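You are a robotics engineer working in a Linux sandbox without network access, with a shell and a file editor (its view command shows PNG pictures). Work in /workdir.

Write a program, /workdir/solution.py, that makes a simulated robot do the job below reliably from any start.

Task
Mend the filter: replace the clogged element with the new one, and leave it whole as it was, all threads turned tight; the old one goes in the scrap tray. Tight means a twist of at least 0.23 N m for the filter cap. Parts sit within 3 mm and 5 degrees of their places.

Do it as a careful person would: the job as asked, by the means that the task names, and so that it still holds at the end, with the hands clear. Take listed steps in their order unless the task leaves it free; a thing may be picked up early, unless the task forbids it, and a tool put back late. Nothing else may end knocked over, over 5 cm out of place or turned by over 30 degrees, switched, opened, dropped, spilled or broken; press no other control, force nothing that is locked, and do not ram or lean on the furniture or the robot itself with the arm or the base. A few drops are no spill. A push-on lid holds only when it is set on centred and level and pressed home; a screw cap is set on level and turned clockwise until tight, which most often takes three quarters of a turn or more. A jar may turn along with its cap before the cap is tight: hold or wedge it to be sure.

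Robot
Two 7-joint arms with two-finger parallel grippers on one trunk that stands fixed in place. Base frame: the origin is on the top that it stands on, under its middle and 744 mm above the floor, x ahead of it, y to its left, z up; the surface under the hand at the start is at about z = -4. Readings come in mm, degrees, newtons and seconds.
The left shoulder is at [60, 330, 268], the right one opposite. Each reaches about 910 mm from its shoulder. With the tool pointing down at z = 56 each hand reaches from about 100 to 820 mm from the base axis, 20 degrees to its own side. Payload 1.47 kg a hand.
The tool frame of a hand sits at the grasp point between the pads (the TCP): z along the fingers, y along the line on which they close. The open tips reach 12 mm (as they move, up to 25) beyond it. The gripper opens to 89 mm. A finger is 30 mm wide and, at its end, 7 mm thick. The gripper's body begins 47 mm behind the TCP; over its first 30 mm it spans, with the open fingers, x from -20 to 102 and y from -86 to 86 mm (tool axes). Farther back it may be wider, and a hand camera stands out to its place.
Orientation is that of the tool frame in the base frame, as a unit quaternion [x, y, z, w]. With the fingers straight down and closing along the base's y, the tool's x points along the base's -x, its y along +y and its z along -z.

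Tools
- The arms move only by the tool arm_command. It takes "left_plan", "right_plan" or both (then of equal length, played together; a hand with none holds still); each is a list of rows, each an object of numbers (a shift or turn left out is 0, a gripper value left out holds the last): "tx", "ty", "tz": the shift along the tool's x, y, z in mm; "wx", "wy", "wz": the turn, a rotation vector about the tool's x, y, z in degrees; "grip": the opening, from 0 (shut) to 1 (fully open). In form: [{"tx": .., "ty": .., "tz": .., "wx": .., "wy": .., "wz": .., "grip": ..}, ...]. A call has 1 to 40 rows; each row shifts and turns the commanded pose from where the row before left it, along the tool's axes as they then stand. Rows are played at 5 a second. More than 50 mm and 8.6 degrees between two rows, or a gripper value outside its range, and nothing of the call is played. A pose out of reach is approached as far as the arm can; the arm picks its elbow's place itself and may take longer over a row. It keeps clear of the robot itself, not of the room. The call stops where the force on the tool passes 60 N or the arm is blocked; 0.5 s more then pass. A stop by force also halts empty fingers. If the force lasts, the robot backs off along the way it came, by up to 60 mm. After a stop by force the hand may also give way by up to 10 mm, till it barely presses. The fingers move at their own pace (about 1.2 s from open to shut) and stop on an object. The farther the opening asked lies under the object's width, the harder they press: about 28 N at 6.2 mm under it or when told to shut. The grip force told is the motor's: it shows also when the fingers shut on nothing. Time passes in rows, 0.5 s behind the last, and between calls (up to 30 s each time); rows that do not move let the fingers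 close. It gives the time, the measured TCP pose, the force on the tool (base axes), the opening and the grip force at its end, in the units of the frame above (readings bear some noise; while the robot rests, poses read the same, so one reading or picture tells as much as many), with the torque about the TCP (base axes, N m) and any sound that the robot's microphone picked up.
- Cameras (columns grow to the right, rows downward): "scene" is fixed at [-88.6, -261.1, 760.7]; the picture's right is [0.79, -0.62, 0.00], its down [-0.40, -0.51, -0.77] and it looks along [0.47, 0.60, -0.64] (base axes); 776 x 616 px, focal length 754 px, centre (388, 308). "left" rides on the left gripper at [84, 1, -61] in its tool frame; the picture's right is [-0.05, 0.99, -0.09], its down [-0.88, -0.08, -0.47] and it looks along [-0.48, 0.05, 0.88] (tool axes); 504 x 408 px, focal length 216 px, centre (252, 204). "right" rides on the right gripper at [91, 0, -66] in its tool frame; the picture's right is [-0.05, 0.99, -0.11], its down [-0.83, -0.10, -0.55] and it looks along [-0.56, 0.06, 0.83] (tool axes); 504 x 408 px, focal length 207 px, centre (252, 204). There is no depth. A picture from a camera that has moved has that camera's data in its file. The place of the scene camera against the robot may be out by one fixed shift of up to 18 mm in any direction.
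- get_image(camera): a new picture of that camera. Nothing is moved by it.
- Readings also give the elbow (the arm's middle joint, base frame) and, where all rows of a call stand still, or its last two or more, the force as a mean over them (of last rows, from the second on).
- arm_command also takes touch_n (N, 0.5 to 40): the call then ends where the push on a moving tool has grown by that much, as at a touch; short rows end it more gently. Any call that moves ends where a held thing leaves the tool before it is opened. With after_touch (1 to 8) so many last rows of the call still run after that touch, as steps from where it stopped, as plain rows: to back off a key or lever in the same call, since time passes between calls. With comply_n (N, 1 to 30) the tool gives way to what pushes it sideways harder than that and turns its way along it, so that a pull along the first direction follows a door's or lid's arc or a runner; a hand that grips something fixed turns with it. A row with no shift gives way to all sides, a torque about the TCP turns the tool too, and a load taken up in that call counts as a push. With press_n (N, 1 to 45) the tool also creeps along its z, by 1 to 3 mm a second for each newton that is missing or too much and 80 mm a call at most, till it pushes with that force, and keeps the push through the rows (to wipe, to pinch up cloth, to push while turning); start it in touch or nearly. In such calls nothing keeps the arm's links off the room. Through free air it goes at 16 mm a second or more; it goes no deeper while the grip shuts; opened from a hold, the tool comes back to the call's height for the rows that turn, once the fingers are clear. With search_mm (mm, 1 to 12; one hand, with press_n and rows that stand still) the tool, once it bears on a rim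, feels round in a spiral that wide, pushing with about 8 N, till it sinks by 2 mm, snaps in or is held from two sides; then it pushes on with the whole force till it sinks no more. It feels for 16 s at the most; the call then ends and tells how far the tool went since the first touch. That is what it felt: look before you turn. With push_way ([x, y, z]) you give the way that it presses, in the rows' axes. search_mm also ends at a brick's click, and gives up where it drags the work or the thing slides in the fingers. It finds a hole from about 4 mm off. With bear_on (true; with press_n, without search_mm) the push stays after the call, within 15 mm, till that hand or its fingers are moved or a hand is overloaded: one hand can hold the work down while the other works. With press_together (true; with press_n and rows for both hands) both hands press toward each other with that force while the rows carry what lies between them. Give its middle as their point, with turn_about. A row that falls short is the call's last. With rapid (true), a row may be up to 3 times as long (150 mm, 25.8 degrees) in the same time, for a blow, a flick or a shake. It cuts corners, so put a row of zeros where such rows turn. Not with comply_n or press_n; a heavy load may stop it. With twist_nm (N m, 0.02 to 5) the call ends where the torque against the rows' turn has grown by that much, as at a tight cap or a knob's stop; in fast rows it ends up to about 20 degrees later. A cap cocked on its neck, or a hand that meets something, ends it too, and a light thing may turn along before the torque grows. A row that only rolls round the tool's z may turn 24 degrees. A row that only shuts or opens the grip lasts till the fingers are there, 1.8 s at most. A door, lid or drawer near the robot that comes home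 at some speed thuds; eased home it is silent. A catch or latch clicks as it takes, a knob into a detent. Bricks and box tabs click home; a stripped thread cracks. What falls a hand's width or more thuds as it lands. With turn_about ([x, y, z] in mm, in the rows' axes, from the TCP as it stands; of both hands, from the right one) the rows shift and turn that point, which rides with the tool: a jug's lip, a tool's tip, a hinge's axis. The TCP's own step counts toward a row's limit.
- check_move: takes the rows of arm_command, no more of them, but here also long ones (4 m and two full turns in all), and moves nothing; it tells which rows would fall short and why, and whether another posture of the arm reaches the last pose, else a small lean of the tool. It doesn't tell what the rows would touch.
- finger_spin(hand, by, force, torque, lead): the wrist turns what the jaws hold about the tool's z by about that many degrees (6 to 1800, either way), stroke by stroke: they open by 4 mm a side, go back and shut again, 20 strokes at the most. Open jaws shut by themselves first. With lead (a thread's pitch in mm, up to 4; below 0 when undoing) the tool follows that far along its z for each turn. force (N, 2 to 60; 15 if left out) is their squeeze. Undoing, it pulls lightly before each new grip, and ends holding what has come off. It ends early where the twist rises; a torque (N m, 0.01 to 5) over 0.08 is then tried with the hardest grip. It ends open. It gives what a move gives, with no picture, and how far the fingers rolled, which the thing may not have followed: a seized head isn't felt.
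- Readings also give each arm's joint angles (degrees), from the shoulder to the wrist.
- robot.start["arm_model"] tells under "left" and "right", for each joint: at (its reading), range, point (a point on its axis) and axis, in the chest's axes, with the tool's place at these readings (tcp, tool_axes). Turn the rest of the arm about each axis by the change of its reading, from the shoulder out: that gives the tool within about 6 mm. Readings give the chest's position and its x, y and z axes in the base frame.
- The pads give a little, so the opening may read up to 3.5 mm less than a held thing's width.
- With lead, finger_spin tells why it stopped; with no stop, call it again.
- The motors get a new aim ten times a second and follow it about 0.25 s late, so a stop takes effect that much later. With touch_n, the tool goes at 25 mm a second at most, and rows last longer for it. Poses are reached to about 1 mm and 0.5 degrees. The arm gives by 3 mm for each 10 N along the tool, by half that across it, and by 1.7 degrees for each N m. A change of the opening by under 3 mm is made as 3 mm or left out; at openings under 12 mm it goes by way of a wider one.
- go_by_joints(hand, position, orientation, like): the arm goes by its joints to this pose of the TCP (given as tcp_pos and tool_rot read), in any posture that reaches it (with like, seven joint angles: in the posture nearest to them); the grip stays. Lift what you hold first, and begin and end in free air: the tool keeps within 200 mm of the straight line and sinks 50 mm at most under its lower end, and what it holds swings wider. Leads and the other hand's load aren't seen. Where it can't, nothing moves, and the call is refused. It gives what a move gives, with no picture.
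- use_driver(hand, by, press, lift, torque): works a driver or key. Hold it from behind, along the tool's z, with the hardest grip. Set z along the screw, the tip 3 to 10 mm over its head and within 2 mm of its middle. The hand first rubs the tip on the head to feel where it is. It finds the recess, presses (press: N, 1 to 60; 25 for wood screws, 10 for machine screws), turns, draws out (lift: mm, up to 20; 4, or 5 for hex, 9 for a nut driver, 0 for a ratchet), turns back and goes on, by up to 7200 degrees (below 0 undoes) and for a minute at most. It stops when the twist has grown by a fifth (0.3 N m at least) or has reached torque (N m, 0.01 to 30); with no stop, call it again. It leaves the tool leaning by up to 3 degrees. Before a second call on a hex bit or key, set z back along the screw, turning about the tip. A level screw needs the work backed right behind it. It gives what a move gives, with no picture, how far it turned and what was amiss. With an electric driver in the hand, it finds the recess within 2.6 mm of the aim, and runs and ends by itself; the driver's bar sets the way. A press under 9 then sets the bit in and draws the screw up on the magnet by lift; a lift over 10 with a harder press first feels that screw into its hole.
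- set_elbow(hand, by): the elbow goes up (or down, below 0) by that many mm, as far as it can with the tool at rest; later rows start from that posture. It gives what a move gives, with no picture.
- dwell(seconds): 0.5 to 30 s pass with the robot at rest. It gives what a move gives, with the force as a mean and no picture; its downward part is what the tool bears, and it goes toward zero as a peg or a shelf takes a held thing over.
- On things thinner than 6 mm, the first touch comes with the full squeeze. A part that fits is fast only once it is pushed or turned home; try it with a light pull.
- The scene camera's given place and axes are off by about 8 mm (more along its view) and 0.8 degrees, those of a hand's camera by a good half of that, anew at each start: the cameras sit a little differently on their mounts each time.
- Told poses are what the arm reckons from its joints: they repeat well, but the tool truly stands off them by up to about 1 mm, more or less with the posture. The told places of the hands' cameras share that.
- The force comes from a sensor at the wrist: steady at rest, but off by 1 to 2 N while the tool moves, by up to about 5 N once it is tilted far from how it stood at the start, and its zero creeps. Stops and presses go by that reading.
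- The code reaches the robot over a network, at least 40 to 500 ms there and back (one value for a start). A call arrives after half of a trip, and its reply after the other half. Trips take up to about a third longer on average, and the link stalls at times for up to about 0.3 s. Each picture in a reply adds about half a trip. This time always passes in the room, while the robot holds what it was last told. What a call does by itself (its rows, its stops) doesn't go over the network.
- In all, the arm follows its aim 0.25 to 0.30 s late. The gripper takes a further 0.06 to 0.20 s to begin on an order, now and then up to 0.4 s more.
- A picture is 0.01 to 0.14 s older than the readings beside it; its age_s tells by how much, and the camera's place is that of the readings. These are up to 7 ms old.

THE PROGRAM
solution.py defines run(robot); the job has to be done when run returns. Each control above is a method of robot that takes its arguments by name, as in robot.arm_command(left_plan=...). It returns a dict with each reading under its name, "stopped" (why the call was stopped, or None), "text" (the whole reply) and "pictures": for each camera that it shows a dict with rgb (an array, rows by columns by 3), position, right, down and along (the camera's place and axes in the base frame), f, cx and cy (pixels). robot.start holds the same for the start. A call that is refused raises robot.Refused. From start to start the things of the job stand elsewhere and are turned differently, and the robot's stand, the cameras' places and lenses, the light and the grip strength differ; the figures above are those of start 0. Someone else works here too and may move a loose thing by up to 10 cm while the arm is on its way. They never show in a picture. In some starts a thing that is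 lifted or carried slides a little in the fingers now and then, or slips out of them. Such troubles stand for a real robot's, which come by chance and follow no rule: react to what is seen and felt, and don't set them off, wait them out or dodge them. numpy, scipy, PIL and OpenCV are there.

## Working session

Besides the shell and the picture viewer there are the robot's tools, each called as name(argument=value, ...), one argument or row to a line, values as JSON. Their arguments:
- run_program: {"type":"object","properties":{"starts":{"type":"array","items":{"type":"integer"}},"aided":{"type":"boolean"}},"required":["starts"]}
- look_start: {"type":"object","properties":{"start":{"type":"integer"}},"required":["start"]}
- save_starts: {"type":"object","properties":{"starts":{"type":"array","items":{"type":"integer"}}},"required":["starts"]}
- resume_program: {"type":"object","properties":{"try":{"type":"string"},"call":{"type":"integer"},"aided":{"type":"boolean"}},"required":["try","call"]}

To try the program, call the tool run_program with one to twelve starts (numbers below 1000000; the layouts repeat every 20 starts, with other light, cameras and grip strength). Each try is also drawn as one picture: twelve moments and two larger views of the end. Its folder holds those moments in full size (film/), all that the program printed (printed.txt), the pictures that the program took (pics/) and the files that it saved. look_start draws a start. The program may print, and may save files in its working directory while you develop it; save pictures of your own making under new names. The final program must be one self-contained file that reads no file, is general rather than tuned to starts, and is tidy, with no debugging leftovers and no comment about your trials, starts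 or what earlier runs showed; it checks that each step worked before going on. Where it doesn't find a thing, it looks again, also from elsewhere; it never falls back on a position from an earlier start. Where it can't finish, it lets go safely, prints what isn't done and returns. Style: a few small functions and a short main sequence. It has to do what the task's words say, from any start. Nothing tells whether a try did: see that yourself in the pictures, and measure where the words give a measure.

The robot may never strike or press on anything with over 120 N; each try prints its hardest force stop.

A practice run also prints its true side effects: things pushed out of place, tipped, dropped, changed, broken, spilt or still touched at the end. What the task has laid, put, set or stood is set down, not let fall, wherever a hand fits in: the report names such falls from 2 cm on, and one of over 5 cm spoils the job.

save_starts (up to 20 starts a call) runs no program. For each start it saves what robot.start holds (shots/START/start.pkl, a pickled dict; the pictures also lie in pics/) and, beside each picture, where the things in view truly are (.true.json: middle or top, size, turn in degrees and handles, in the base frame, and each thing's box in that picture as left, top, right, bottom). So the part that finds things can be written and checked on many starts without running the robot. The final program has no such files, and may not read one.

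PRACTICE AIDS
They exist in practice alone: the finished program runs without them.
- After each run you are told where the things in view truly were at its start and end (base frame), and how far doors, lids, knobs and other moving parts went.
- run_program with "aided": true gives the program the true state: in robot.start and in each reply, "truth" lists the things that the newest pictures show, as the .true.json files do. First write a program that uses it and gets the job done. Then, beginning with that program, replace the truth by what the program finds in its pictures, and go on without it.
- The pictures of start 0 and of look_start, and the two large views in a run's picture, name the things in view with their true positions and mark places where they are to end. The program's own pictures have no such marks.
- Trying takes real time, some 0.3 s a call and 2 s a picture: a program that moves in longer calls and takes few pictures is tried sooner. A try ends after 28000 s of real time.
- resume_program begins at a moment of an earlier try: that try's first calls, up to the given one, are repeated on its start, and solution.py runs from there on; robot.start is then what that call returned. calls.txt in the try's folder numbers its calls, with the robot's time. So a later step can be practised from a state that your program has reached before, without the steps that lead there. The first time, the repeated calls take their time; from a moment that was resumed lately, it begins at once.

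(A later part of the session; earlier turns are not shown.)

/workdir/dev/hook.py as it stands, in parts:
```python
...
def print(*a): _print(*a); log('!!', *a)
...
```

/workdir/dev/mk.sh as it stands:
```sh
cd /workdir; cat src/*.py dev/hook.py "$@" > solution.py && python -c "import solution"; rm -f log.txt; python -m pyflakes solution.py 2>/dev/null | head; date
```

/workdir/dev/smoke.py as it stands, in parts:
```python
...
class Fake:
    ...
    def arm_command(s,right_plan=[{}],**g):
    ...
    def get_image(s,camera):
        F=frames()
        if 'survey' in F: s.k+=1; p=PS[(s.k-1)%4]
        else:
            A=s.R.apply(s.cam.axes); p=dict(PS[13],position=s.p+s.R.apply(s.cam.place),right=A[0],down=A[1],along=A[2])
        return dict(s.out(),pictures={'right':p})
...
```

View /workdir/runs/038_start407/film.png

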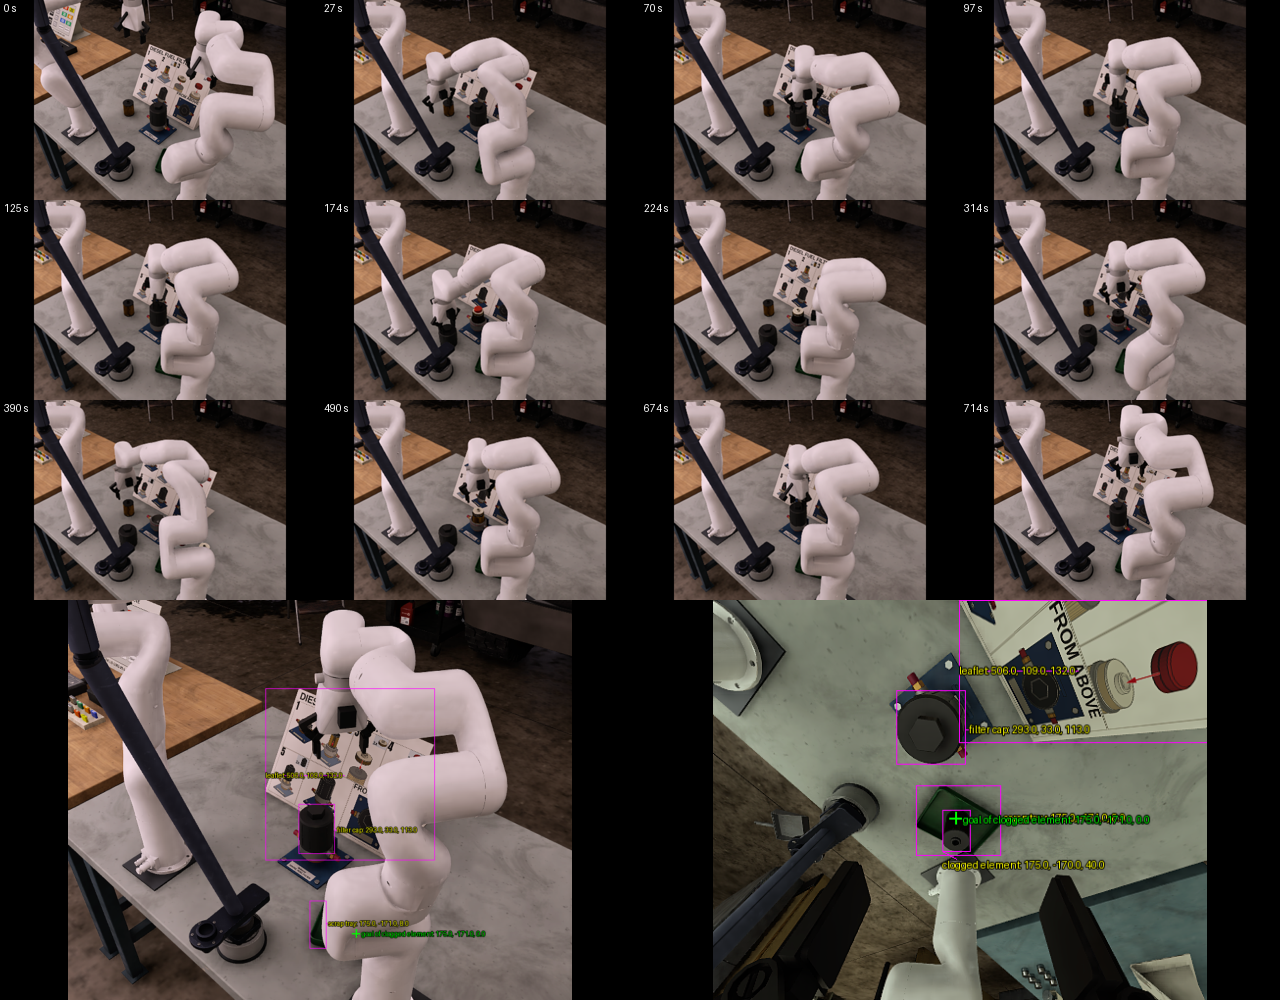

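```bash
cd /workdir && bash dev/mk.sh
```

```text
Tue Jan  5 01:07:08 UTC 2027
```

run_program(
  starts=[407],
  aided=true,
)

```text
start 407: the program ran to its end; ended at 713 s after 410 calls; force stops 0; side effects: none; picture: runs/039_start407/film.png
truly, at the start (base frame, mm): new element middle [291.0, 237.0, 36.0], turned -55.0 degrees; filter cap middle [293.0, 33.0, 113.0], turned -93.0 degrees; diesel scrap top [175.0, -171.0, 0.0], turned -69.0 degrees; leaflet middle [506.0, 109.0, 132.0], turned -91.0 degrees; scrap tray middle [175.0, -171.0, 8.0], turned -69.0 degrees
truly, at the end (base frame, mm): new element middle [294.0, 34.0, 80.0], turned -66.0 degrees; filter cap middle [293.0, 33.0, 113.0], turned -134.0 degrees; clogged element middle [175.0, -171.0, 40.0], turned -96.0 degrees; diesel scrap top [175.0, -171.0, 0.0], turned -69.0 degrees; leaflet middle [506.0, 109.0, 132.0], turned -91.0 degrees; scrap tray middle [175.0, -171.0, 8.0], turned -69.0 degrees
The filter is mended.
```

```bash
cd /workdir && python - <<'EOF'
a=[l.split() for l in open('runs/038_start407/calls.txt')]; b=[l.split() for l in open('runs/039_start407/calls.txt')]
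last=0
for x,y in zip(a,b):
    d=float(x[1])-float(y[1])
    if abs(d-last)>0.25 or x[3]!=y[3]: print(x,y)
    last=d
EOF
grep -n "unscrew\|take_head\|tighten" runs/039_start407/log.txt | cut -c1-190 | head -70
```

```text
['20', '41.0', 's', 'arm_command'] ['20', '40.5', 's', 'arm_command']
['23', '45.9', 's', 'arm_command'] ['23', '47.5', 's', 'arm_command']
['39', '70.2', 's', 'arm_command'] ['39', '71.4', 's', 'arm_command']
['73', '110.4', 's', 'arm_command'] ['73', '111.8', 's', 'arm_command']
['82', '128.2', 's', 'arm_command'] ['82', '129.8', 's', 'arm_command']
['88', '140.1', 's', 'arm_command'] ['88', '141.8', 's', 'arm_command']
['92', '149.1', 's', 'arm_command'] ['92', '150.6', 's', 'arm_command']
['109', '185.1', 's', 'arm_command'] ['109', '185.7', 's', 'arm_command']
['113', '189.8', 's', 'arm_command'] ['113', '191.0', 's', 'arm_command']
['116', '193.7', 's', 'arm_command'] ['116', '194.4', 's', 'arm_command']
['135', '223.5', 's', 'arm_command'] ['135', '223.3', 's', 'arm_command']
['139', '232.4', 's', 'arm_command'] ['139', '231.7', 's', 'arm_command']
['144', '238.4', 's', 'arm_command'] ['144', '238.1', 's', 'arm_command']
['173', '282.8', 's', 'arm_command'] ['173', '281.6', 's', 'arm_command']
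['174', '288.4', 's', 'arm_command'] ['174', '282.6', 's', 'arm_command']
['175', '289.6', 's', 'arm_command'] ['175', '288.3', 's', 'arm_command']
['176', '291.6', 's', 'arm_command'] ['176', '289.9', 's', 'arm_command']
['177', '291.9', 's', 'check_move'] ['177', '291.8', 's', 'arm_command']
['178', '293.3', 's', 'arm_command'] ['178', '292.0', 's', 'check_move']
['179', '296.3', 's', 'arm_command'] ['179', '293.4', 's', 'arm_command']
['180', '297.6', 's', 'arm_command'] ['180', '297.2', 's', 'arm_command']
['181', '297.6', 's', 'get_image'] ['181', '298.7', 's', 'arm_command']
['182', '297.8', 's', 'check_move'] ['182', '298.8', 's', 'get_image']
['183', '302.1', 's', 'arm_command'] ['183', '299.0', 's', 'check_move']
['184', '302.1', 's', 'get_image'] ['184', '303.2', 's', 'arm_command']
['185', '302.4', 's', 'check_move'] ['185', '303.3', 's', 'get_image']
['186', '306.6', 's', 'arm_command'] ['186', '303.5', 's', 'check_move']
['187', '306.6', 's', 'get_image'] ['187', '307.7', 's', 'arm_command']
['188', '307.1', 's', 'check_move'] ['188', '307.8', 's', 'get_image']
['189', '309.8', 's', 'arm_command'] ['189', '308.3', 's', 'check_move']
['190', '309.8', 's', 'get_image'] ['190', '311.1', 's', 'arm_command']
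['191', '310.0', 's', 'check_move'] ['191', '311.2', 's', 'get_image']
['192', '314.3', 's', 'arm_command'] ['192', '311.4', 's', 'check_move']
['193', '314.4', 's', 'get_image'] ['193', '315.6', 's', 'arm_command']
['194', '314.6', 's', 'check_move'] ['194', '315.7', 's', 'get_image']
['195', '318.8', 's', 'arm_command'] ['195', '315.9', 's', 'check_move']
['196', '318.9', 's', 'get_image'] ['196', '320.1', 's', 'arm_command']
['197', '319.6', 's', 'check_move'] ['197', '320.2', 's', 'get_image']
['198', '324.0', 's', 'arm_command'] ['198', '320.9', 's', 'check_move']
['199', '325.0', 's', 'arm_command'] ['199', '325.4', 's', 'arm_command']
['200', '326.8', 's', 'arm_command'] ['200', '326.6', 's', 'arm_command']
['201', '329.1', 's', 'arm_command'] ['201', '328.4', 's', 'arm_command']
['203', '331.2', 's', 'check_move'] ['203', '332.4', 's', 'arm_command']
['204', '333.4', 's', 'arm_command'] ['204', '332.5', 's', 'check_move']
['205', '336.8', 's', 'arm_command'] ['205', '334.7', 's', 'arm_command']
['206', '337.6', 's', 'arm_command'] ['206', '338.1', 's', 'arm_command']
['207', '337.8', 's', 'get_image'] ['207', '339.0', 's', 'arm_command']
['208', '341.4', 's', 'arm_command'] ['208', '339.1', 's', 'get_image']
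['209', '346.6', 's', 'arm_command'] ['209', '342.7', 's', 'arm_command']
['210', '347.9', 's', 'arm_command'] ['210', '348.0', 's', 'arm_command']
['211', '349.7', 's', 'arm_command'] ['211', '349.2', 's', 'arm_command']
['212', '349.9', 's', 'check_move'] ['212', '351.1', 's', 'arm_command']
['213', '351.1', 's', 'arm_command'] ['213', '351.2', 's', 'check_move']
['214', '355.4', 's', 'arm_command'] ['214', '352.5', 's', 'arm_command']
['215', '356.8', 's', 'arm_command'] ['215', '356.7', 's', 'arm_command']
['216', '356.9', 's', 'get_image'] ['216', '357.9', 's', 'arm_command']
['217', '357.1', 's', 'check_move'] ['217', '358.1', 's', 'get_image']
['218', '361.3', 's', 'arm_command'] ['218', '358.2', 's', 'check_move']
['219', '361.4', 's', 'get_image'] ['219', '362.4', 's', 'arm_command']
['220', '361.6', 's', 'check_move'] ['220', '362.5', 's', 'get_image']
['221', '365.8', 's', 'arm_command'] ['221', '362.7', 's', 'check_move']
['222', '365.9', 's', 'get_image'] ['222', '366.9', 's', 'arm_command']
['223', '366.4', 's', 'check_move'] ['223', '367.0', 's', 'get_image']
['224', '370.4', 's', 'arm_command'] ['224', '367.5', 's', 'check_move']
['225', '370.6', 's', 'get_image'] ['225', '371.1', 's', 'arm_command']
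['226', '370.7', 's', 'check_move'] ['226', '371.2', 's', 'get_image']
['227', '375.0', 's', 'arm_command'] ['227', '371.5', 's', 'check_move']
['228', '375.1', 's', 'get_image'] ['228', '375.7', 's', 'arm_command']
['229', '378.8', 's', 'arm_command'] ['229', '375.8', 's', 'get_image']
['230', '380.9', 's', 'go_by_joints'] ['230', '379.5', 's', 'arm_command']
['231', '381.0', 's', 'check_move'] ['231', '382.8', 's', 'go_by_joints']
['232', '384.9', 's', 'arm_command'] ['232', '382.9', 's', 'check_move']
['233', '385.0', 's', 'get_image'] ['233', '386.8', 's', 'arm_command']
['234', '385.7', 's', 'check_move'] ['234', '386.9', 's', 'get_image']
['235', '389.9', 's', 'arm_command'] ['235', '387.5', 's', 'check_move']
['236', '391.1', 's', 'arm_command'] ['236', '391.8', 's', 'arm_command']
['237', '393.9', 's', 'arm_command'] ['237', '393.0', 's', 'arm_command']
['238', '396.1', 's', 'arm_command'] ['238', '395.8', 's', 'arm_command']
['239', '398.1', 's', 'arm_command'] ['239', '398.1', 's', 'arm_command']
['240', '398.3', 's', 'check_move'] ['240', '400.0', 's', 'arm_command']
['241', '402.1', 's', 'arm_command'] ['241', '400.2', 's', 'check_move']
['242', '405.0', 's', 'arm_command'] ['242', '404.0', 's', 'arm_command']
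['243', '405.9', 's', 'arm_command'] ['243', '407.0', 's', 'arm_command']
['244', '406.0', 's', 'get_image'] ['244', '407.8', 's', 'arm_command']
['245', '409.8', 's', 'arm_command'] ['245', '407.9', 's', 'get_image']
['246', '415.5', 's', 'arm_command'] ['246', '411.8', 's', 'arm_command']
['247', '416.7', 's', 'arm_command'] ['247', '417.6', 's', 'arm_command']
['248', '418.5', 's', 'arm_command'] ['248', '418.8', 's', 'arm_command']
['249', '418.6', 's', 'check_move'] ['249', '420.6', 's', 'arm_command']
['250', '419.7', 's', 'arm_command'] ['250', '420.8', 's', 'check_move']
['251', '423.9', 's', 'arm_command'] ['251', '421.8', 's', 'arm_command']
['252', '425.1', 's', 'arm_command'] ['252', '426.0', 's', 'arm_command']
['253', '425.2', 's', 'get_image'] ['253', '427.2', 's', 'arm_command']
['254', '425.4', 's', 'check_move'] ['254', '427.3', 's', 'get_image']
['255', '429.6', 's', 'arm_command'] ['255', '427.5', 's', 'check_move']
['256', '429.7', 's', 'get_image'] ['256', '431.7', 's', 'arm_command']
['257', '429.9', 's', 'check_move'] ['257', '431.8', 's', 'get_image']
['258', '434.2', 's', 'arm_command'] ['258', '432.0', 's', 'check_move']
['259', '434.2', 's', 'get_image'] ['259', '436.2', 's', 'arm_command']
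['260', '434.8', 's', 'check_move'] ['260', '436.3', 's', 'get_image']
['261', '437.4', 's', 'arm_command'] ['261', '436.9', 's', 'check_move']
['262', '437.5', 's', 'get_image'] ['262', '439.7', 's', 'arm_command']
['263', '437.7', 's', 'check_move'] ['263', '439.8', 's', 'get_image']
['264', '442.0', 's', 'arm_command'] ['264', '440.0', 's', 'check_move']
['265', '442.1', 's', 'get_image'] ['265', '444.2', 's', 'arm_command']
['266', '442.3', 's', 'check_move'] ['266', '444.3', 's', 'get_image']
['267', '446.5', 's', 'arm_command'] ['267', '444.5', 's', 'check_move']
['268', '446.6', 's', 'get_image'] ['268', '448.7', 's', 'arm_command']
['269', '447.3', 's', 'check_move'] ['269', '448.8', 's', 'get_image']
['270', '452.4', 's', 'arm_command'] ['270', '449.5', 's', 'check_move']
['271', '453.6', 's', 'arm_command'] ['271', '454.2', 's', 'arm_command']
['272', '458.0', 's', 'arm_command'] ['272', '455.4', 's', 'arm_command']
['273', '460.0', 's', 'arm_command'] ['273', '459.8', 's', 'arm_command']
['275', '462.1', 's', 'check_move'] ['275', '463.8', 's', 'arm_command']
['276', '464.2', 's', 'arm_command'] ['276', '463.9', 's', 'check_move']
['277', '468.4', 's', 'arm_command'] ['277', '465.9', 's', 'arm_command']
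['278', '469.2', 's', 'arm_command'] ['278', '470.0', 's', 'arm_command']
['279', '469.3', 's', 'get_image'] ['279', '470.8', 's', 'arm_command']
['280', '471.0', 's', 'arm_command'] ['280', '470.9', 's', 'get_image']
['281', '476.8', 's', 'arm_command'] ['281', '472.4', 's', 'arm_command']
['283', '479.8', 's', 'arm_command'] ['283', '479.0', 's', 'arm_command']
['284', '479.9', 's', 'check_move'] ['284', '480.3', 's', 'arm_command']
['285', '484.2', 's', 'arm_command'] ['285', '482.1', 's', 'arm_command']
['286', '485.6', 's', 'arm_command'] ['286', '482.2', 's', 'check_move']
['287', '485.7', 's', 'get_image'] ['287', '486.4', 's', 'arm_command']
['288', '485.9', 's', 'check_move'] ['288', '487.9', 's', 'arm_command']
['289', '490.1', 's', 'arm_command'] ['289', '488.0', 's', 'get_image']
['290', '490.2', 's', 'get_image'] ['290', '488.2', 's', 'check_move']
['291', '490.4', 's', 'check_move'] ['291', '492.4', 's', 'arm_command']
['292', '494.6', 's', 'arm_command'] ['292', '492.5', 's', 'get_image']
['293', '494.7', 's', 'get_image'] ['293', '492.7', 's', 'check_move']
['294', '495.2', 's', 'check_move'] ['294', '496.9', 's', 'arm_command']
['295', '497.5', 's', 'arm_command'] ['295', '497.0', 's', 'get_image']
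['296', '497.6', 's', 'get_image'] ['296', '497.5', 's', 'check_move']
['297', '497.8', 's', 'check_move'] ['297', '499.9', 's', 'arm_command']
['298', '502.0', 's', 'arm_command'] ['298', '500.0', 's', 'get_image']
['299', '502.1', 's', 'get_image'] ['299', '500.2', 's', 'check_move']
['300', '502.3', 's', 'check_move'] ['300', '504.4', 's', 'arm_command']
['301', '506.5', 's', 'arm_command'] ['301', '504.5', 's', 'get_image']
['302', '506.6', 's', 'get_image'] ['302', '504.7', 's', 'check_move']
['303', '511.8', 's', 'arm_command'] ['303', '509.0', 's', 'arm_command']
['304', '513.1', 's', 'go_by_joints'] ['304', '509.1', 's', 'get_image']
['305', '513.2', 's', 'check_move'] ['305', '514.2', 's', 'arm_command']
['306', '517.5', 's', 'arm_command'] ['306', '515.5', 's', 'go_by_joints']
['307', '518.9', 's', 'arm_command'] ['307', '515.6', 's', 'check_move']
['308', '523.3', 's', 'arm_command'] ['308', '519.5', 's', 'arm_command']
['309', '525.5', 's', 'arm_command'] ['309', '521.0', 's', 'arm_command']
['310', '527.5', 's', 'arm_command'] ['310', '525.4', 's', 'arm_command']
['311', '527.6', 's', 'check_move'] ['311', '527.4', 's', 'arm_command']
['312', '529.7', 's', 'arm_command'] ['312', '528.8', 's', 'arm_command']
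['313', '534.9', 's', 'arm_command'] ['313', '529.0', 's', 'check_move']
['314', '535.7', 's', 'arm_command'] ['314', '531.0', 's', 'arm_command']
['315', '535.8', 's', 'get_image'] ['315', '535.9', 's', 'arm_command']
['316', '537.5', 's', 'arm_command'] ['316', '536.7', 's', 'arm_command']
['317', '542.4', 's', 'arm_command'] ['317', '536.8', 's', 'get_image']
['318', '545.2', 's', 'arm_command'] ['318', '538.4', 's', 'arm_command']
['319', '546.0', 's', 'arm_command'] ['319', '543.8', 's', 'arm_command']
['320', '547.4', 's', 'arm_command'] ['320', '545.5', 's', 'arm_command']
['321', '547.6', 's', 'check_move'] ['321', '547.4', 's', 'arm_command']
['322', '548.6', 's', 'arm_command'] ['322', '547.5', 's', 'check_move']
['323', '553.2', 's', 'arm_command'] ['323', '551.8', 's', 'arm_command']
['324', '554.5', 's', 'arm_command'] ['324', '553.4', 's', 'arm_command']
['339', '573.6', 's', 'arm_command'] ['339', '573.7', 's', 'arm_command']
['342', '577.3', 's', 'arm_command'] ['342', '578.6', 's', 'arm_command']
['353', '595.9', 's', 'arm_command'] ['353', '601.7', 's', 'arm_command']
['354', '601.5', 's', 'arm_command'] ['354', '602.9', 's', 'arm_command']
['355', '602.7', 's', 'arm_command'] ['355', '604.8', 's', 'arm_command']
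['356', '604.6', 's', 'arm_command'] ['356', '604.9', 's', 'check_move']
['357', '604.7', 's', 'check_move'] ['357', '609.1', 's', 'arm_command']
['358', '608.9', 's', 'arm_command'] ['358', '610.5', 's', 'arm_command']
['359', '610.8', 's', 'arm_command'] ['359', '610.6', 's', 'get_image']
['360', '610.9', 's', 'get_image'] ['360', '610.8', 's', 'check_move']
['361', '611.0', 's', 'check_move'] ['361', '615.1', 's', 'arm_command']
['362', '615.3', 's', 'arm_command'] ['362', '615.2', 's', 'get_image']
['363', '615.4', 's', 'get_image'] ['363', '615.4', 's', 'check_move']
['364', '615.6', 's', 'check_move'] ['364', '619.6', 's', 'arm_command']
['365', '619.8', 's', 'arm_command'] ['365', '619.7', 's', 'get_image']
['366', '619.9', 's', 'get_image'] ['366', '620.1', 's', 'check_move']
['367', '620.2', 's', 'check_move'] ['367', '621.3', 's', 'arm_command']
['370', '624.1', 's', 'arm_command'] ['370', '626.0', 's', 'arm_command']
['372', '628.3', 's', 'arm_command'] ['372', '632.8', 's', 'arm_command']
['373', '632.9', 's', 'arm_command'] ['373', '634.0', 's', 'arm_command']
['374', '634.1', 's', 'arm_command'] ['374', '637.0', 's', 'arm_command']
['375', '637.1', 's', 'arm_command'] ['375', '638.1', 's', 'arm_command']
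['376', '638.2', 's', 'arm_command'] ['376', '640.0', 's', 'arm_command']
['377', '640.1', 's', 'arm_command'] ['377', '644.6', 's', 'arm_command']
['378', '644.8', 's', 'arm_command'] ['378', '646.1', 's', 'arm_command']
['379', '646.0', 's', 'arm_command'] ['379', '649.1', 's', 'arm_command']
['380', '649.2', 's', 'arm_command'] ['380', '650.1', 's', 'arm_command']
['381', '650.2', 's', 'arm_command'] ['381', '652.4', 's', 'arm_command']
['382', '652.2', 's', 'arm_command'] ['382', '657.1', 's', 'arm_command']
['383', '656.8', 's', 'arm_command'] ['383', '658.3', 's', 'arm_command']
['384', '658.0', 's', 'arm_command'] ['384', '661.5', 's', 'arm_command']
['385', '661.3', 's', 'arm_command'] ['385', '662.6', 's', 'arm_command']
['386', '662.3', 's', 'arm_command'] ['386', '664.6', 's', 'arm_command']
['387', '664.6', 's', 'arm_command'] ['387', '669.2', 's', 'arm_command']
['388', '669.2', 's', 'arm_command'] ['388', '670.4', 's', 'arm_command']
['389', '670.5', 's', 'arm_command'] ['389', '673.6', 's', 'arm_command']
['390', '673.7', 's', 'arm_command'] ['390', '674.7', 's', 'arm_command']
['391', '674.7', 's', 'arm_command'] ['391', '676.6', 's', 'arm_command']
['392', '676.7', 's', 'arm_command'] ['392', '680.1', 's', 'arm_command']
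['393', '680.1', 's', 'arm_command'] ['393', '681.3', 's', 'arm_command']
['394', '681.3', 's', 'arm_command'] ['394', '683.5', 's', 'arm_command']
['395', '683.5', 's', 'arm_command'] ['395', '684.5', 's', 'arm_command']
['396', '684.6', 's', 'arm_command'] ['396', '685.9', 's', 'arm_command']
['397', '686.0', 's', 'arm_command'] ['397', '689.8', 's', 'arm_command']
['398', '689.8', 's', 'arm_command'] ['398', '691.6', 's', 'arm_command']
['399', '692.6', 's', 'arm_command'] ['399', '692.9', 's', 'arm_command']
['401', '695.7', 's', 'arm_command'] ['401', '694.6', 's', 'check_move']
['402', '695.8', 's', 'check_move'] ['402', '698.5', 's', 'arm_command']
['403', '699.6', 's', 'arm_command'] ['403', '700.3', 's', 'arm_command']
['404', '701.2', 's', 'arm_command'] ['404', '701.3', 's', 'arm_command']
['405', '702.3', 's', 'arm_command'] ['405', '705.0', 's', 'arm_command']
['406', '706.2', 's', 'arm_command'] ['406', '706.5', 's', 'arm_command']
['407', '707.6', 's', 'arm_command'] ['407', '708.5', 's', 'arm_command']
['408', '709.6', 's', 'arm_command'] ['408', '710.8', 's', 'arm_command']
['409', '711.9', 's', 'arm_command'] ['409', '712.1', 's', 'go_by_joints']
['410', '713.2', 's', 'go_by_joints'] ['410', '712.9', 's', 'arm_command']
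72:65 take_head.approach.reaches CHECK every row is in reach
73:66 unscrew.take_head.approach t 98.7 [294.0, 34.5, 204.9] F [-0.1, 0.0, 0.0] Tz 0.0 w 88.7 0.0 j [45, -6, 12, 127, 1, 58, 119]  
74:67 take_head.close_on.grip t 100.2 [294.0, 34.5, 204.9] F [-0.1, 0.2, 0.0] Tz -0.01 w 60.0 0.0 j [45, -6, 12, 127, 1, 58, 119]  
75:68 unscrew.take_head.close_on t 101.4 [294.0, 34.3, 198.0] F [0.1, 0.2, 0.1] Tz -0.02 w 59.7 0.2 j [45, -5, 12, 128, 1, 57, 119]  
76:69 unscrew.take_head.close_on t 103.6 [294.1, 34.7, 180.0] F [-0.1, 0.1, 0.0] Tz -0.01 w 59.7 0.2 j [45, -4, 12, 129, 1, 54, 119]  
78:71 unscrew.turn_cap.roll t 109.0 [294.0, 33.9, 182.5] F [-0.7, -0.3, -0.2] Tz -0.04 w 42.0 27.3 j [49, -4, 8, 130, 1, 54, -120]  
79:72 take_off.unscrew.rise t 110.3 [294.1, 33.9, 182.5] F [0.0, -0.1, -0.7] Tz 0.0 w 42.0 27.3 j [49, -4, 8, 130, 1, 54, -121] stopped in row 4 (right hand): the force on the tool changed 
80:73 unscrew.take_head.grip t 111.8 [294.1, 33.9, 182.4] F [0.1, 0.1, -0.2] Tz 0.0 w 60.0 0.1 j [49, -4, 8, 130, 1, 54, -121]  
81:74 unscrew.take_head.roll t 114.8 [294.0, 34.3, 182.4] F [0.0, -0.1, -0.1] Tz 0.0 w 60.0 0.2 j [38, -4, 19, 129, 2, 55, 119]  
82:75 take_off.unscrew.take_head t 115.9 [294.0, 35.0, 182.2] F [-0.1, 0.2, -0.1] Tz -0.01 w 60.0 0.0 j [38, -4, 19, 129, 1, 55, 119]  
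83:76 take_head.grips.grip t 117.8 [293.7, 34.8, 182.4] F [-0.7, -0.9, 2.6] Tz -0.01 w 42.0 27.1 j [38, -4, 19, 129, 1, 55, 119]  
84:77 unscrew.turn_cap.roll t 120.8 [294.2, 34.1, 184.5] F [-0.8, -1.2, 0.1] Tz 0.01 w 42.0 27.7 j [44, -4, 13, 129, 1, 55, -121]  
85:78 take_off.unscrew.rise t 122.2 [294.2, 34.1, 184.5] F [0.0, -0.3, -0.8] Tz 0.0 w 42.0 27.0 j [44, -4, 13, 129, 1, 55, -121] stopped in row 4 (right hand): the force on the tool changed 
86:79 unscrew.take_head.grip t 123.4 [294.3, 34.6, 184.5] F [0.0, -0.2, -0.1] Tz 0.0 w 60.0 0.0 j [44, -4, 13, 129, 1, 55, -121]  
87:80 unscrew.take_head.roll t 126.6 [294.4, 34.4, 184.1] F [0.2, 0.0, -0.4] Tz -0.01 w 60.0 0.0 j [33, -4, 24, 129, 2, 55, 119]  
88:81 take_off.unscrew.take_head t 127.6 [294.4, 34.4, 184.1] F [0.0, -0.1, 0.1] Tz 0.0 w 60.0 0.0 j [34, -4, 24, 129, 2, 55, 118]  
89:82 take_head.grips.grip t 129.8 [293.9, 34.3, 184.3] F [-0.2, -0.1, 0.2] Tz 0.0 w 42.0 27.0 j [34, -4, 24, 129, 2, 55, 118]  
90:83 unscrew.turn_cap.roll t 132.8 [293.6, 34.1, 186.5] F [-0.7, -0.6, 0.1] Tz 0.0 w 42.0 27.4 j [41, -5, 16, 129, 2, 55, -122]  
91:84 take_off.unscrew.rise t 134.0 [293.6, 34.1, 186.5] F [0.1, -0.1, -0.6] Tz 0.0 w 42.0 27.1 j [41, -5, 16, 129, 2, 55, -122] stopped in row 3 (right hand): the force on the tool changed 
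92:85 unscrew.take_head.grip t 135.3 [293.8, 34.2, 186.5] F [0.0, -0.1, -0.1] Tz -0.01 w 60.0 0.1 j [41, -4, 16, 129, 2, 56, -122]  
93:86 unscrew.take_head.roll t 138.6 [293.9, 34.4, 186.7] F [0.0, 0.0, 0.1] Tz -0.01 w 60.0 0.0 j [30, -5, 26, 129, 2, 56, 118]  
94:87 take_off.unscrew.take_head t 139.6 [294.1, 34.3, 185.5] F [0.0, 0.0, 0.2] Tz 0.01 w 60.0 0.1 j [30, -4, 26, 129, 2, 55, 118]  
95:88 take_head.grips.grip t 141.8 [294.0, 34.4, 185.7] F [-2.3, -2.5, 1.2] Tz -0.02 w 42.0 27.7 j [30, -4, 27, 129, 2, 56, 118]  
96:89 unscrew.turn_cap.roll t 144.8 [293.7, 34.0, 187.9] F [-3.0, -2.7, 1.1] Tz -0.05 w 42.0 26.9 j [38, -5, 19, 129, 2, 55, -121]  
97:90 take_off.unscrew.rise t 146.1 [293.8, 34.0, 187.9] F [-1.4, -1.0, -1.3] Tz -0.01 w 42.0 26.7 j [38, -5, 19, 129, 2, 55, -122] stopped in row 4 (right hand): the force on the tool chang
98:91 unscrew.take_head.grip t 147.5 [294.6, 34.7, 188.1] F [0.0, 0.0, -0.1] Tz 0.0 w 60.0 0.1 j [38, -4, 19, 128, 2, 56, -122]  
99:92 unscrew.take_head.roll t 150.6 [293.8, 34.8, 188.2] F [0.2, -0.1, -0.1] Tz 0.01 w 60.0 0.1 j [28, -5, 29, 129, 3, 56, 118]  
100:93 take_off.unscrew.take_head t 151.6 [293.9, 34.7, 188.0] F [0.3, 0.0, -0.1] Tz 0.0 w 60.0 0.0 j [28, -4, 29, 128, 2, 56, 118]  
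101:94 take_head.grips.grip t 153.6 [293.7, 34.6, 188.0] F [0.0, -0.1, 0.0] Tz 0.0 w 42.0 26.8 j [28, -4, 29, 128, 2, 56, 118]  
102:95 unscrew.turn_cap.roll t 156.7 [294.5, 34.9, 189.5] F [0.9, 1.2, -0.4] Tz -0.01 w 42.0 27.7 j [37, -5, 20, 128, 2, 56, -122]  
103:96 take_off.unscrew.rise t 158.5 [294.1, 34.4, 199.6] F [0.0, 0.0, -0.8] Tz 0.0 w 42.0 26.9 j [37, -5, 20, 127, 2, 58, -122]  
789:366 take_head.approach.reaches CHECK every row is in reach
790:367 tighten.take_head.approach t 621.3 [294.0, 34.2, 214.2] F [0.2, 0.0, 0.1] Tz -0.02 w 88.7 0.0 j [42, -6, 15, 126, 2, 60, -121]  
791:368 take_head.close_on.grip t 622.7 [294.0, 34.2, 214.2] F [0.3, 0.1, 0.4] Tz -0.03 w 60.0 0.2 j [42, -6, 15, 126, 2, 60, -121]  
792:369 tighten.take_head.close_on t 624.0 [294.4, 34.5, 206.5] F [0.5, 0.2, 0.0] Tz -0.01 w 60.0 0.0 j [42, -6, 15, 127, 2, 59, -122]  
793:370 tighten.take_head.close_on t 626.0 [294.1, 34.7, 188.4] F [0.3, 0.0, 0.1] Tz -0.02 w 60.0 0.1 j [42, -5, 15, 129, 1, 55, -121]  
795:372 tighten.turn_cap.roll t 632.8 [293.7, 34.2, 186.5] F [-1.7, -2.8, 1.1] Tz -0.01 w 42.0 27.3 j [31, -5, 26, 129, 2, 55, 118]  
796:373 tighten.take_head.grip t 634.0 [294.2, 34.7, 186.5] F [0.5, 0.1, 0.1] Tz 0.0 w 60.0 0.0 j [31, -5, 26, 129, 2, 55, 118]  
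797:374 tighten.take_head.roll t 637.0 [294.0, 35.3, 186.5] F [0.3, 0.0, -0.1] Tz -0.01 w 60.0 0.0 j [39, -4, 18, 129, 1, 55, -121]  
798:375 screw_on.tighten.take_head t 638.1 [294.2, 34.6, 187.3] F [0.4, 0.2, 0.0] Tz -0.02 w 60.0 0.0 j [39, -4, 18, 128, 1, 56, -121]  
799:376 take_head.grips.grip t 640.0 [294.2, 34.2, 187.4] F [0.4, 0.4, 0.1] Tz -0.03 w 42.0 27.2 j [39, -4, 18, 128, 2, 56, -121]  
800:377 tighten.turn_cap.roll t 644.6 [293.8, 34.3, 185.3] F [-2.4, 1.1, -0.1] Tz -0.01 w 42.0 26.9 j [29, -5, 28, 129, 3, 54, 118]  
801:378 tighten.take_head.grip t 646.1 [294.5, 34.0, 185.2] F [0.5, 0.3, 0.0] Tz -0.02 w 60.0 0.1 j [29, -4, 28, 129, 3, 55, 118]  
802:379 tighten.take_head.roll t 649.1 [294.8, 33.9, 184.8] F [0.5, -0.1, 0.0] Tz -0.02 w 60.0 0.1 j [37, -4, 19, 129, 2, 55, -122]  
803:380 screw_on.tighten.take_head t 650.1 [293.8, 34.9, 184.8] F [0.6, 0.1, -0.1] Tz -0.01 w 60.0 0.0 j [37, -4, 20, 129, 2, 55, -121]  
804:381 take_head.grips.grip t 652.4 [293.8, 34.4, 185.1] F [0.6, 0.1, 0.1] Tz -0.02 w 42.0 27.0 j [37, -4, 20, 129, 2, 55, -121]  
805:382 tighten.turn_cap.roll t 657.1 [293.7, 34.1, 182.9] F [0.9, -2.4, -0.2] Tz -0.01 w 42.0 27.3 j [28, -5, 29, 130, 3, 54, 119]  
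806:383 tighten.take_head.grip t 658.3 [293.2, 34.8, 182.8] F [0.5, 0.2, 0.1] Tz -0.02 w 60.0 0.2 j [28, -4, 29, 129, 2, 55, 118]  
807:384 tighten.take_head.roll t 661.5 [293.4, 34.7, 182.9] F [0.2, 0.0, 0.1] Tz -0.03 w 60.0 0.2 j [36, -4, 21, 129, 2, 55, -121]  
808:385 screw_on.tighten.take_head t 662.6 [294.4, 34.1, 182.8] F [0.4, 0.1, -0.1] Tz -0.01 w 60.0 0.0 j [36, -4, 21, 129, 2, 54, -122]  
809:386 take_head.grips.grip t 664.6 [294.3, 34.0, 182.8] F [0.4, 0.0, 0.0] Tz -0.01 w 42.0 27.4 j [36, -4, 21, 129, 2, 54, -122]  
810:387 tighten.turn_cap.roll t 669.2 [293.7, 34.4, 180.7] F [-2.6, -0.7, 0.6] Tz 0.0 w 42.0 27.7 j [26, -4, 31, 129, 3, 54, 118]  
811:388 tighten.take_head.grip t 670.4 [294.3, 34.2, 180.6] F [0.3, -0.1, 0.1] Tz -0.02 w 60.0 0.1 j [26, -4, 30, 129, 3, 54, 118]  
812:389 tighten.take_head.roll t 673.6 [294.6, 34.6, 180.3] F [0.5, 0.2, 0.1] Tz -0.01 w 60.0 0.0 j [35, -4, 22, 129, 2, 54, -122]  
813:390 screw_on.tighten.take_head t 674.7 [294.5, 34.5, 181.4] F [0.5, 0.2, -0.1] Tz -0.01 w 60.0 0.0 j [35, -4, 22, 129, 2, 54, -122]  
814:391 take_head.grips.grip t 676.6 [294.1, 34.1, 181.4] F [0.4, -0.1, 0.1] Tz -0.01 w 42.0 27.6 j [35, -4, 22, 129, 2, 54, -122]  
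815:392 tighten.turn_cap.roll t 680.1 [293.6, 34.0, 180.0] F [0.2, 0.0, 0.2] Tz -0.2 w 42.0 27.8 j [29, -4, 28, 130, 3, 54, 29] stopped in row 14 (right hand): the torque grew by the amoun 
816:393 tighten.take_head.grip t 681.3 [293.6, 34.1, 180.0] F [0.7, 0.0, -0.1] Tz -0.02 w 60.0 0.1 j [29, -4, 28, 130, 3, 54, 29]  
817:394 tighten.take_head.roll t 683.5 [293.6, 34.1, 179.9] F [0.6, 0.0, 0.0] Tz -0.02 w 60.0 0.0 j [35, -4, 22, 130, 2, 54, -122]  
818:395 screw_on.tighten.take_head t 684.5 [293.6, 34.1, 180.0] F [0.6, 0.0, -0.2] Tz -0.01 w 60.0 0.0 j [35, -4, 22, 130, 2, 54, -122]  
819:396 take_head.grips.grip t 685.9 [294.3, 34.2, 180.1] F [1.2, -0.2, 0.2] Tz -0.06 w 37.1 28.0 j [35, -4, 22, 129, 2, 54, -121]  
820:397 tighten.turn_cap.roll t 689.8 [294.3, 34.2, 180.0] F [0.5, -0.3, 0.2] Tz 0.19 w 37.1 27.9 j [34, -4, 23, 129, 2, 54, -114]  
821:398 tighten.turn_cap.roll t 691.6 [294.3, 34.2, 180.0] F [0.3, -0.1, 0.2] Tz -0.05 w 37.1 28.1 j [34, -4, 23, 129, 2, 54, -111] stopped in row 7 (right hand): the torque grew by the amou
```

```bash
cd /workdir && awk '$1>=158 && $1<=178 && $1!="##"' runs/039_start407/log.txt | cut -c1-220; sed -n 166,177p runs/038_start407/calls.txt; ls runs/038_start407/pics | grep png | tr '\n' ' ' | cut -c1-900
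```

```text
158 take_off.locate.inspect PIC
159 inspect.approach.reaches CHECK every row is in reach
160 locate.inspect.approach t 260.8 [294.3, 34.4, 209.2] F [0.0, -0.1, 0.2] Tz -0.02 w 88.7 0.2 j [46, -6, 11, 126, 1, 59, 119]  
161 take_off.locate.inspect PIC
162 pick.approach.reaches CHECK every row is in reach
163 take_off.pick.approach t 265.9 [294.0, 34.2, 166.7] F [0.2, 0.0, 0.2] Tz -0.01 w 88.7 0.0 j [48, -3, 9, 131, 0, 52, 0]  
164 pick.close_on.grip t 267.1 [294.0, 34.2, 166.7] F [0.2, 0.0, 0.2] Tz -0.01 w 68.7 0.0 j [48, -3, 9, 131, 0, 52, 0]  
165 take_off.pick.close_on t 268.3 [294.6, 34.5, 160.1] F [0.1, -0.1, 0.1] Tz -0.02 w 68.7 0.1 j [48, -2, 9, 131, 1, 51, -1]  
166 take_off.pick.close_on t 270.3 [294.8, 34.5, 142.6] F [0.1, -0.3, 0.0] Tz 0.0 w 68.7 0.0 j [48, 0, 9, 132, 0, 48, 0]  
167 close_on.grips.grip t 272.3 [294.9, 34.7, 143.0] F [-0.2, -0.2, 0.3] Tz 0.01 w 50.5 27.5 j [48, 0, 9, 132, 0, 48, 0]  
168 set_aside.approach.reaches CHECK every row is in reach
169 take_off.set_aside.approach t 273.9 [294.6, 34.6, 165.6] F [0.1, -0.2, -0.3] Tz -0.02 w 50.5 27.4 j [48, -2, 9, 131, 0, 52, 0]  
170 take_off.set_aside.approach t 278.3 [378.9, -230.1, 67.2] F [0.2, -0.3, -0.1] Tz -0.02 w 50.5 27.4 j [24, -8, -7, 156, -2, 31, 17]  
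171 check_hold.holds.grip t 279.2 [379.1, -229.9, 67.4] F [-0.1, -0.4, -0.1] Tz -0.02 w 50.5 26.7 j [24, -8, -7, 156, -2, 31, 17]  
172 take_off.set_aside.check_hold PIC
173 set_aside.set_down.lower t 281.6 [381.7, -229.9, 42.6] F [0.0, -0.2, -0.2] Tz -0.01 w 50.5 26.9 j [24, -2, -8, 156, 0, 26, 15]  
174 set_aside.set_down.lower t 282.6 [380.1, -229.5, 42.8] F [0.0, 0.0, -0.1] Tz -0.01 w 50.5 26.9 j [24, -2, -7, 156, -1, 27, 16]  
175 set_aside.set_down.lower t 288.3 [380.6, -229.9, 22.5] F [0.1, 0.0, 0.5] Tz -0.01 w 50.5 27.7 j [24, 2, -7, 157, 0, 21, 15] stopped in row 25 (right hand): the force on the tool change 
176 set_down.release.grip t 289.9 [380.0, -229.3, 22.4] F [0.2, -0.3, -0.1] Tz -0.01 w 64.7 0.1 j [24, 2, -7, 157, 0, 21, 15]  
177 set_aside.set_down.release t 291.8 [380.0, -229.9, 62.9] F [0.0, -0.2, -0.1] Tz -0.02 w 64.7 0.0 j [24, -7, -7, 156, -2, 30, 16]  
178 inspect.approach.reaches CHECK every row is in reach
166 271.2 s arm_command
167 273.2 s arm_command
168 273.5 s check_move
169 274.9 s arm_command
170 279.3 s arm_command
171 280.1 s arm_command
172 280.2 s get_image
173 282.8 s arm_command
174 288.4 s arm_command
175 289.6 s arm_command
176 291.6 s arm_command
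177 291.9 s check_move
000_left.png 000_right.png 000_scene.png 009_right.png 011_right.png 013_right.png 016_right.png 040_right.png 043_right.png 046_right.png 050_right.png 053_right.png 056_right.png 060_right.png 063_right.png 066_right.png 070_right.png 074_right.png 077_right.png 124_right.png 136_right.png 139_right.png 142_right.png 146_right.png 149_right.png 152_right.png 165_right.png 175_right.png 178_right.png 182_right.png 185_right.png 188_right.png 191_right.png 203_right.png 213_right.png 217_right.png 220_right.png 223_right.png 227_right.png 230_right.png 242_right.png 252_right.png 255_right.png 258_right.png 262_right.png 265_right.png 270_right.png 282_right.png 292_right.png 295_right.png 298_right.png 302_right.png 305_right.png 308_right.png 320_right.png 328_right.png 332_right.png 335_right.png 338_right.png 341_right.png 344_right.png 358_right.png 369_right.png 372_right.png 375_r
```

```bash
cd /workdir && cat > solution.py <<'EOF'
def run(robot):
    s = robot.start
    print({k: s[k] for k in ('t','right_tcp_pos','right_force','right_wrist_torque','right_gripper_width','right_gripper_force','stopped')})
    r = robot.get_image(camera='right')
    print([(o['name'], o.get('centre'), o.get('foot_top_z'), o.get('tilt')) for o in r.get('truth', []) if o['name'] not in ('leaflet',)])
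EOF
```

```text
(no output)
```

resume_program(
  try="038_start407",
  call=317,
  aided=true,
)

```text
start 407: the program ran to its end; ended at 543 s after 1 calls; force stops 0; side effects: diesel retainer is still touched; picture: runs/040_start407/film.png
truly, at the start (base frame, mm): new element middle [291.0, 237.0, 36.0], turned -55.0 degrees; filter cap middle [293.0, 33.0, 113.0], turned -93.0 degrees; diesel scrap top [175.0, -171.0, 0.0], turned -69.0 degrees; leaflet middle [506.0, 109.0, 132.0], turned -91.0 degrees; scrap tray middle [175.0, -171.0, 8.0], turned -69.0 degrees
truly, at the end (base frame, mm): new element middle [294.0, 34.0, 80.0], turned -65.0 degrees; strainer middle [294.0, 34.0, 125.0], turned -108.0 degrees; retainer middle [294.0, 34.0, 138.0], turned -93.0 degrees; filter cap middle [140.0, 90.0, 47.0], turned -71.0 degrees; clogged element middle [175.0, -170.0, 40.0], turned -96.0 degrees; diesel scrap top [175.0, -171.0, 0.0], turned -69.0 degrees; leaflet middle [506.0, 109.0, 132.0], turned -91.0 degrees; scrap tray middle [175.0, -171.0, 8.0], turned -69.0 degrees
{'t': 542.4, 'right_tcp_pos': [294.3, 34.8, 160.0], 'right_force': [0.3, 0.3, -0.1], 'right_wrist_torque': [-0.05, 0.06, -0.01], 'right_gripper_width': 37.7, 'right_gripper_force': 27.5, 'stopped': "stopped in row 21 (right hand): the force on the tool changed by as much as was asked; the commanded pose now lies on the row's line, as far along as the tool got"}
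[('new element', [294.0, 34.0, 80.0], [40.0, 121.0], 0), ('strainer', [294.0, 34.0, 125.0], [116.0, 134.0], 0), ('retainer', [294.0, 34.0, 138.0], [130.0, 145.0], 1), ('filter cap', [140.0, 90.0, 47.0], [-4.0, 99.0], 0), ('clogged element', [175.0, -170.0, 40.0], [0.0, 81.0], 0), ('diesel scrap', None, None, None), ('scrap tray', [175.0, -171.0, 8.0], [-4.0, 21.0], 0)]
```

resume_program(
  try="038_start407",
  call=318,
  aided=true,
)

```text
start 407: the program ran to its end; ended at 545 s after 1 calls; force stops 0; side effects: diesel retainer is still touched; picture: runs/041_start407/film.png
truly, at the start (base frame, mm): new element middle [291.0, 237.0, 36.0], turned -55.0 degrees; filter cap middle [293.0, 33.0, 113.0], turned -93.0 degrees; diesel scrap top [175.0, -171.0, 0.0], turned -69.0 degrees; leaflet middle [506.0, 109.0, 132.0], turned -91.0 degrees; scrap tray middle [175.0, -171.0, 8.0], turned -69.0 degrees
truly, at the end (base frame, mm): new element middle [294.0, 34.0, 80.0], turned -66.0 degrees; strainer middle [294.0, 35.0, 125.0], turned -108.0 degrees; retainer middle [295.0, 35.0, 135.0], turned -92.0 degrees; filter cap middle [140.0, 90.0, 47.0], turned -71.0 degrees; clogged element middle [175.0, -170.0, 40.0], turned -96.0 degrees; diesel scrap top [175.0, -171.0, 0.0], turned -69.0 degrees; leaflet middle [506.0, 109.0, 132.0], turned -91.0 degrees; scrap tray middle [175.0, -171.0, 8.0], turned -69.0 degrees
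{'t': 545.2, 'right_tcp_pos': [294.6, 35.3, 158.9], 'right_force': [0.7, 0.0, 0.5], 'right_wrist_torque': [-0.01, 0.08, -0.03], 'right_gripper_width': 37.7, 'right_gripper_force': 27.9, 'stopped': "stopped in row 11 (right hand): the force on the tool changed by as much as was asked; the commanded pose now lies on the row's line, as far along as the tool got"}
[('new element', [294.0, 34.0, 80.0], [40.0, 121.0], 0), ('strainer', [294.0, 35.0, 125.0], [116.0, 134.0], 0), ('retainer', [295.0, 35.0, 136.0], [128.0, 143.0], 1), ('filter cap', [140.0, 90.0, 47.0], [-4.0, 99.0], 0), ('clogged element', [175.0, -170.0, 40.0], [0.0, 81.0], 0), ('diesel scrap', None, None, None), ('scrap tray', [175.0, -171.0, 8.0], [-4.0, 21.0], 0)]
```

resume_program(
  try="038_start407",
  call=319,
  aided=true,
)

```text
start 407: the program ran to its end; ended at 546 s after 1 calls; force stops 1, the hardest at 60 N; side effects: diesel retainer is still touched; picture: runs/042_start407/film.png
truly, at the start (base frame, mm): new element middle [291.0, 237.0, 36.0], turned -55.0 degrees; filter cap middle [293.0, 33.0, 113.0], turned -93.0 degrees; diesel scrap top [175.0, -171.0, 0.0], turned -69.0 degrees; leaflet middle [506.0, 109.0, 132.0], turned -91.0 degrees; scrap tray middle [175.0, -171.0, 8.0], turned -69.0 degrees
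truly, at the end (base frame, mm): new element middle [294.0, 34.0, 80.0], turned -66.0 degrees; strainer middle [294.0, 34.0, 125.0], turned -108.0 degrees; retainer middle [294.0, 34.0, 135.0], turned -92.0 degrees; filter cap middle [140.0, 90.0, 47.0], turned -71.0 degrees; clogged element middle [175.0, -170.0, 40.0], turned -96.0 degrees; diesel scrap top [175.0, -171.0, 0.0], turned -69.0 degrees; leaflet middle [506.0, 109.0, 132.0], turned -91.0 degrees; scrap tray middle [175.0, -171.0, 8.0], turned -69.0 degrees
{'t': 546.0, 'right_tcp_pos': [294.6, 35.2, 157.2], 'right_force': [0.4, -0.1, -0.3], 'right_wrist_torque': [0.0, 0.07, -0.02], 'right_gripper_width': 51.9, 'right_gripper_force': 0.0, 'stopped': 'stopped in row 1 (right hand): the force on the tool passed its limit at 60 N (the readings are from after the stop); the commanded pose is now the measured one'}
[('new element', [294.0, 34.0, 80.0], [40.0, 121.0], 0), ('strainer', [294.0, 34.0, 125.0], [116.0, 134.0], 0), ('retainer', [294.0, 34.0, 135.0], [128.0, 142.0], 0), ('filter cap', [140.0, 90.0, 47.0], [-4.0, 99.0], 0), ('clogged element', [175.0, -170.0, 40.0], [0.0, 81.0], 0), ('diesel scrap', None, None, None), ('scrap tray', [175.0, -171.0, 8.0], [-4.0, 21.0], 0)]
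```

```bash
cd /workdir && cat > solution.py <<'EOF'
def show(robot, s):
    print([s[k] for k in ('t','right_tcp_pos','right_tool_rot','right_force','right_wrist_torque','right_gripper_width','right_gripper_force')], (s['stopped'] or '')[:80], s['text'][-120:].replace('\n',' '))
    r = robot.get_image(camera='right')
    print([(o['name'], o.get('centre'), o.get('foot_top_z'), o.get('tilt')) for o in r.get('truth', []) if o['name'] in ('retainer','strainer')])
def run(robot):
    show(robot, robot.start)
    show(robot, robot.arm_command(right_plan=[{}]))
    show(robot, robot.arm_command(right_plan=[{}]))
    show(robot, robot.arm_command(right_plan=[{'grip': 51.7/89}]))
    show(robot, robot.arm_command(right_plan=[{}]))
EOF
```

```text
(no output)
```

resume_program(
  try="038_start407",
  call=318,
  aided=true,
)

```text
start 407: the program ran to its end; ended at 550 s after 9 calls; force stops 0; side effects: the hand isn't clear of diesel strainer; picture: runs/043_start407/film.png
truly, at the start (base frame, mm): new element middle [291.0, 237.0, 36.0], turned -55.0 degrees; filter cap middle [293.0, 33.0, 113.0], turned -93.0 degrees; diesel scrap top [175.0, -171.0, 0.0], turned -69.0 degrees; leaflet middle [506.0, 109.0, 132.0], turned -91.0 degrees; scrap tray middle [175.0, -171.0, 8.0], turned -69.0 degrees
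truly, at the end (base frame, mm): new element middle [294.0, 34.0, 80.0], turned -66.0 degrees; strainer middle [294.0, 34.0, 125.0], turned -108.0 degrees; retainer middle [294.0, 35.0, 135.0], turned -92.0 degrees; filter cap middle [140.0, 90.0, 47.0], turned -71.0 degrees; clogged element middle [175.0, -170.0, 40.0], turned -96.0 degrees; diesel scrap top [175.0, -171.0, 0.0], turned -69.0 degrees; leaflet middle [506.0, 109.0, 132.0], turned -91.0 degrees; scrap tray middle [175.0, -171.0, 8.0], turned -69.0 degrees
[545.2, [294.6, 35.3, 158.9], [0.877, 0.48, 0.001, 0.0], [0.7, 0.0, 0.5], [-0.01, 0.08, -0.03], 37.7, 27.9] stopped in row 11 (right hand): the force on the tool changed by as much as was  on the tool changed by as much as was asked; the commanded pose now lies on the row's line, as far along as the tool got
[('strainer', [294.0, 35.0, 125.0], [116.0, 134.0], 0), ('retainer', [295.0, 35.0, 136.0], [128.0, 143.0], 1)]
[546.1, [294.7, 35.3, 157.3], [0.877, 0.48, 0.002, -0.001], [0.1, 0.3, 0.4], [-0.04, 0.03, -0.01], 38.0, 26.7]  z of: [170.0, -170.0] chest position: [0.0, -0.1, 268.0] chest axes: [[1.0, 0.0, 0.0], [0.0, 1.0, 0.0], [0.0, 0.0, 1.0]]
[('strainer', [294.0, 35.0, 124.0], [116.0, 133.0], 0), ('retainer', [295.0, 35.0, 135.0], [128.0, 142.0], 0)]
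[547.1, [294.8, 35.3, 157.3], [0.877, 0.48, 0.002, -0.001], [0.0, 0.0, 0.1], [-0.04, 0.02, -0.02], 38.0, 26.8]  z of: [170.0, -170.0] chest position: [0.0, -0.1, 268.0] chest axes: [[1.0, 0.0, 0.0], [0.0, 1.0, 0.0], [0.0, 0.0, 1.0]]
[('strainer', [294.0, 35.0, 124.0], [116.0, 133.0], 0), ('retainer', [295.0, 35.0, 135.0], [128.0, 142.0], 0)]
[548.5, [294.8, 35.4, 157.3], [0.877, 0.48, 0.002, -0.001], [0.1, -0.1, 0.0], [0.01, 0.02, -0.01], 51.6, 0.1]  z of: [170.0, -170.0] chest position: [0.0, -0.1, 268.0] chest axes: [[1.0, 0.0, 0.0], [0.0, 1.0, 0.0], [0.0, 0.0, 1.0]]
[('strainer', [294.0, 34.0, 125.0], [116.0, 134.0], 0), ('retainer', [294.0, 35.0, 135.0], [128.0, 142.0], 0)]
[549.4, [294.8, 35.4, 157.3], [0.877, 0.48, 0.002, -0.001], [0.1, 0.1, -0.1], [-0.02, 0.02, -0.01], 51.6, 0.1]  z of: [170.0, -170.0] chest position: [0.0, -0.1, 268.0] chest axes: [[1.0, 0.0, 0.0], [0.0, 1.0, 0.0], [0.0, 0.0, 1.0]]
[('strainer', [294.0, 34.0, 125.0], [116.0, 134.0], 0), ('retainer', [294.0, 35.0, 135.0], [128.0, 142.0], 0)]
```

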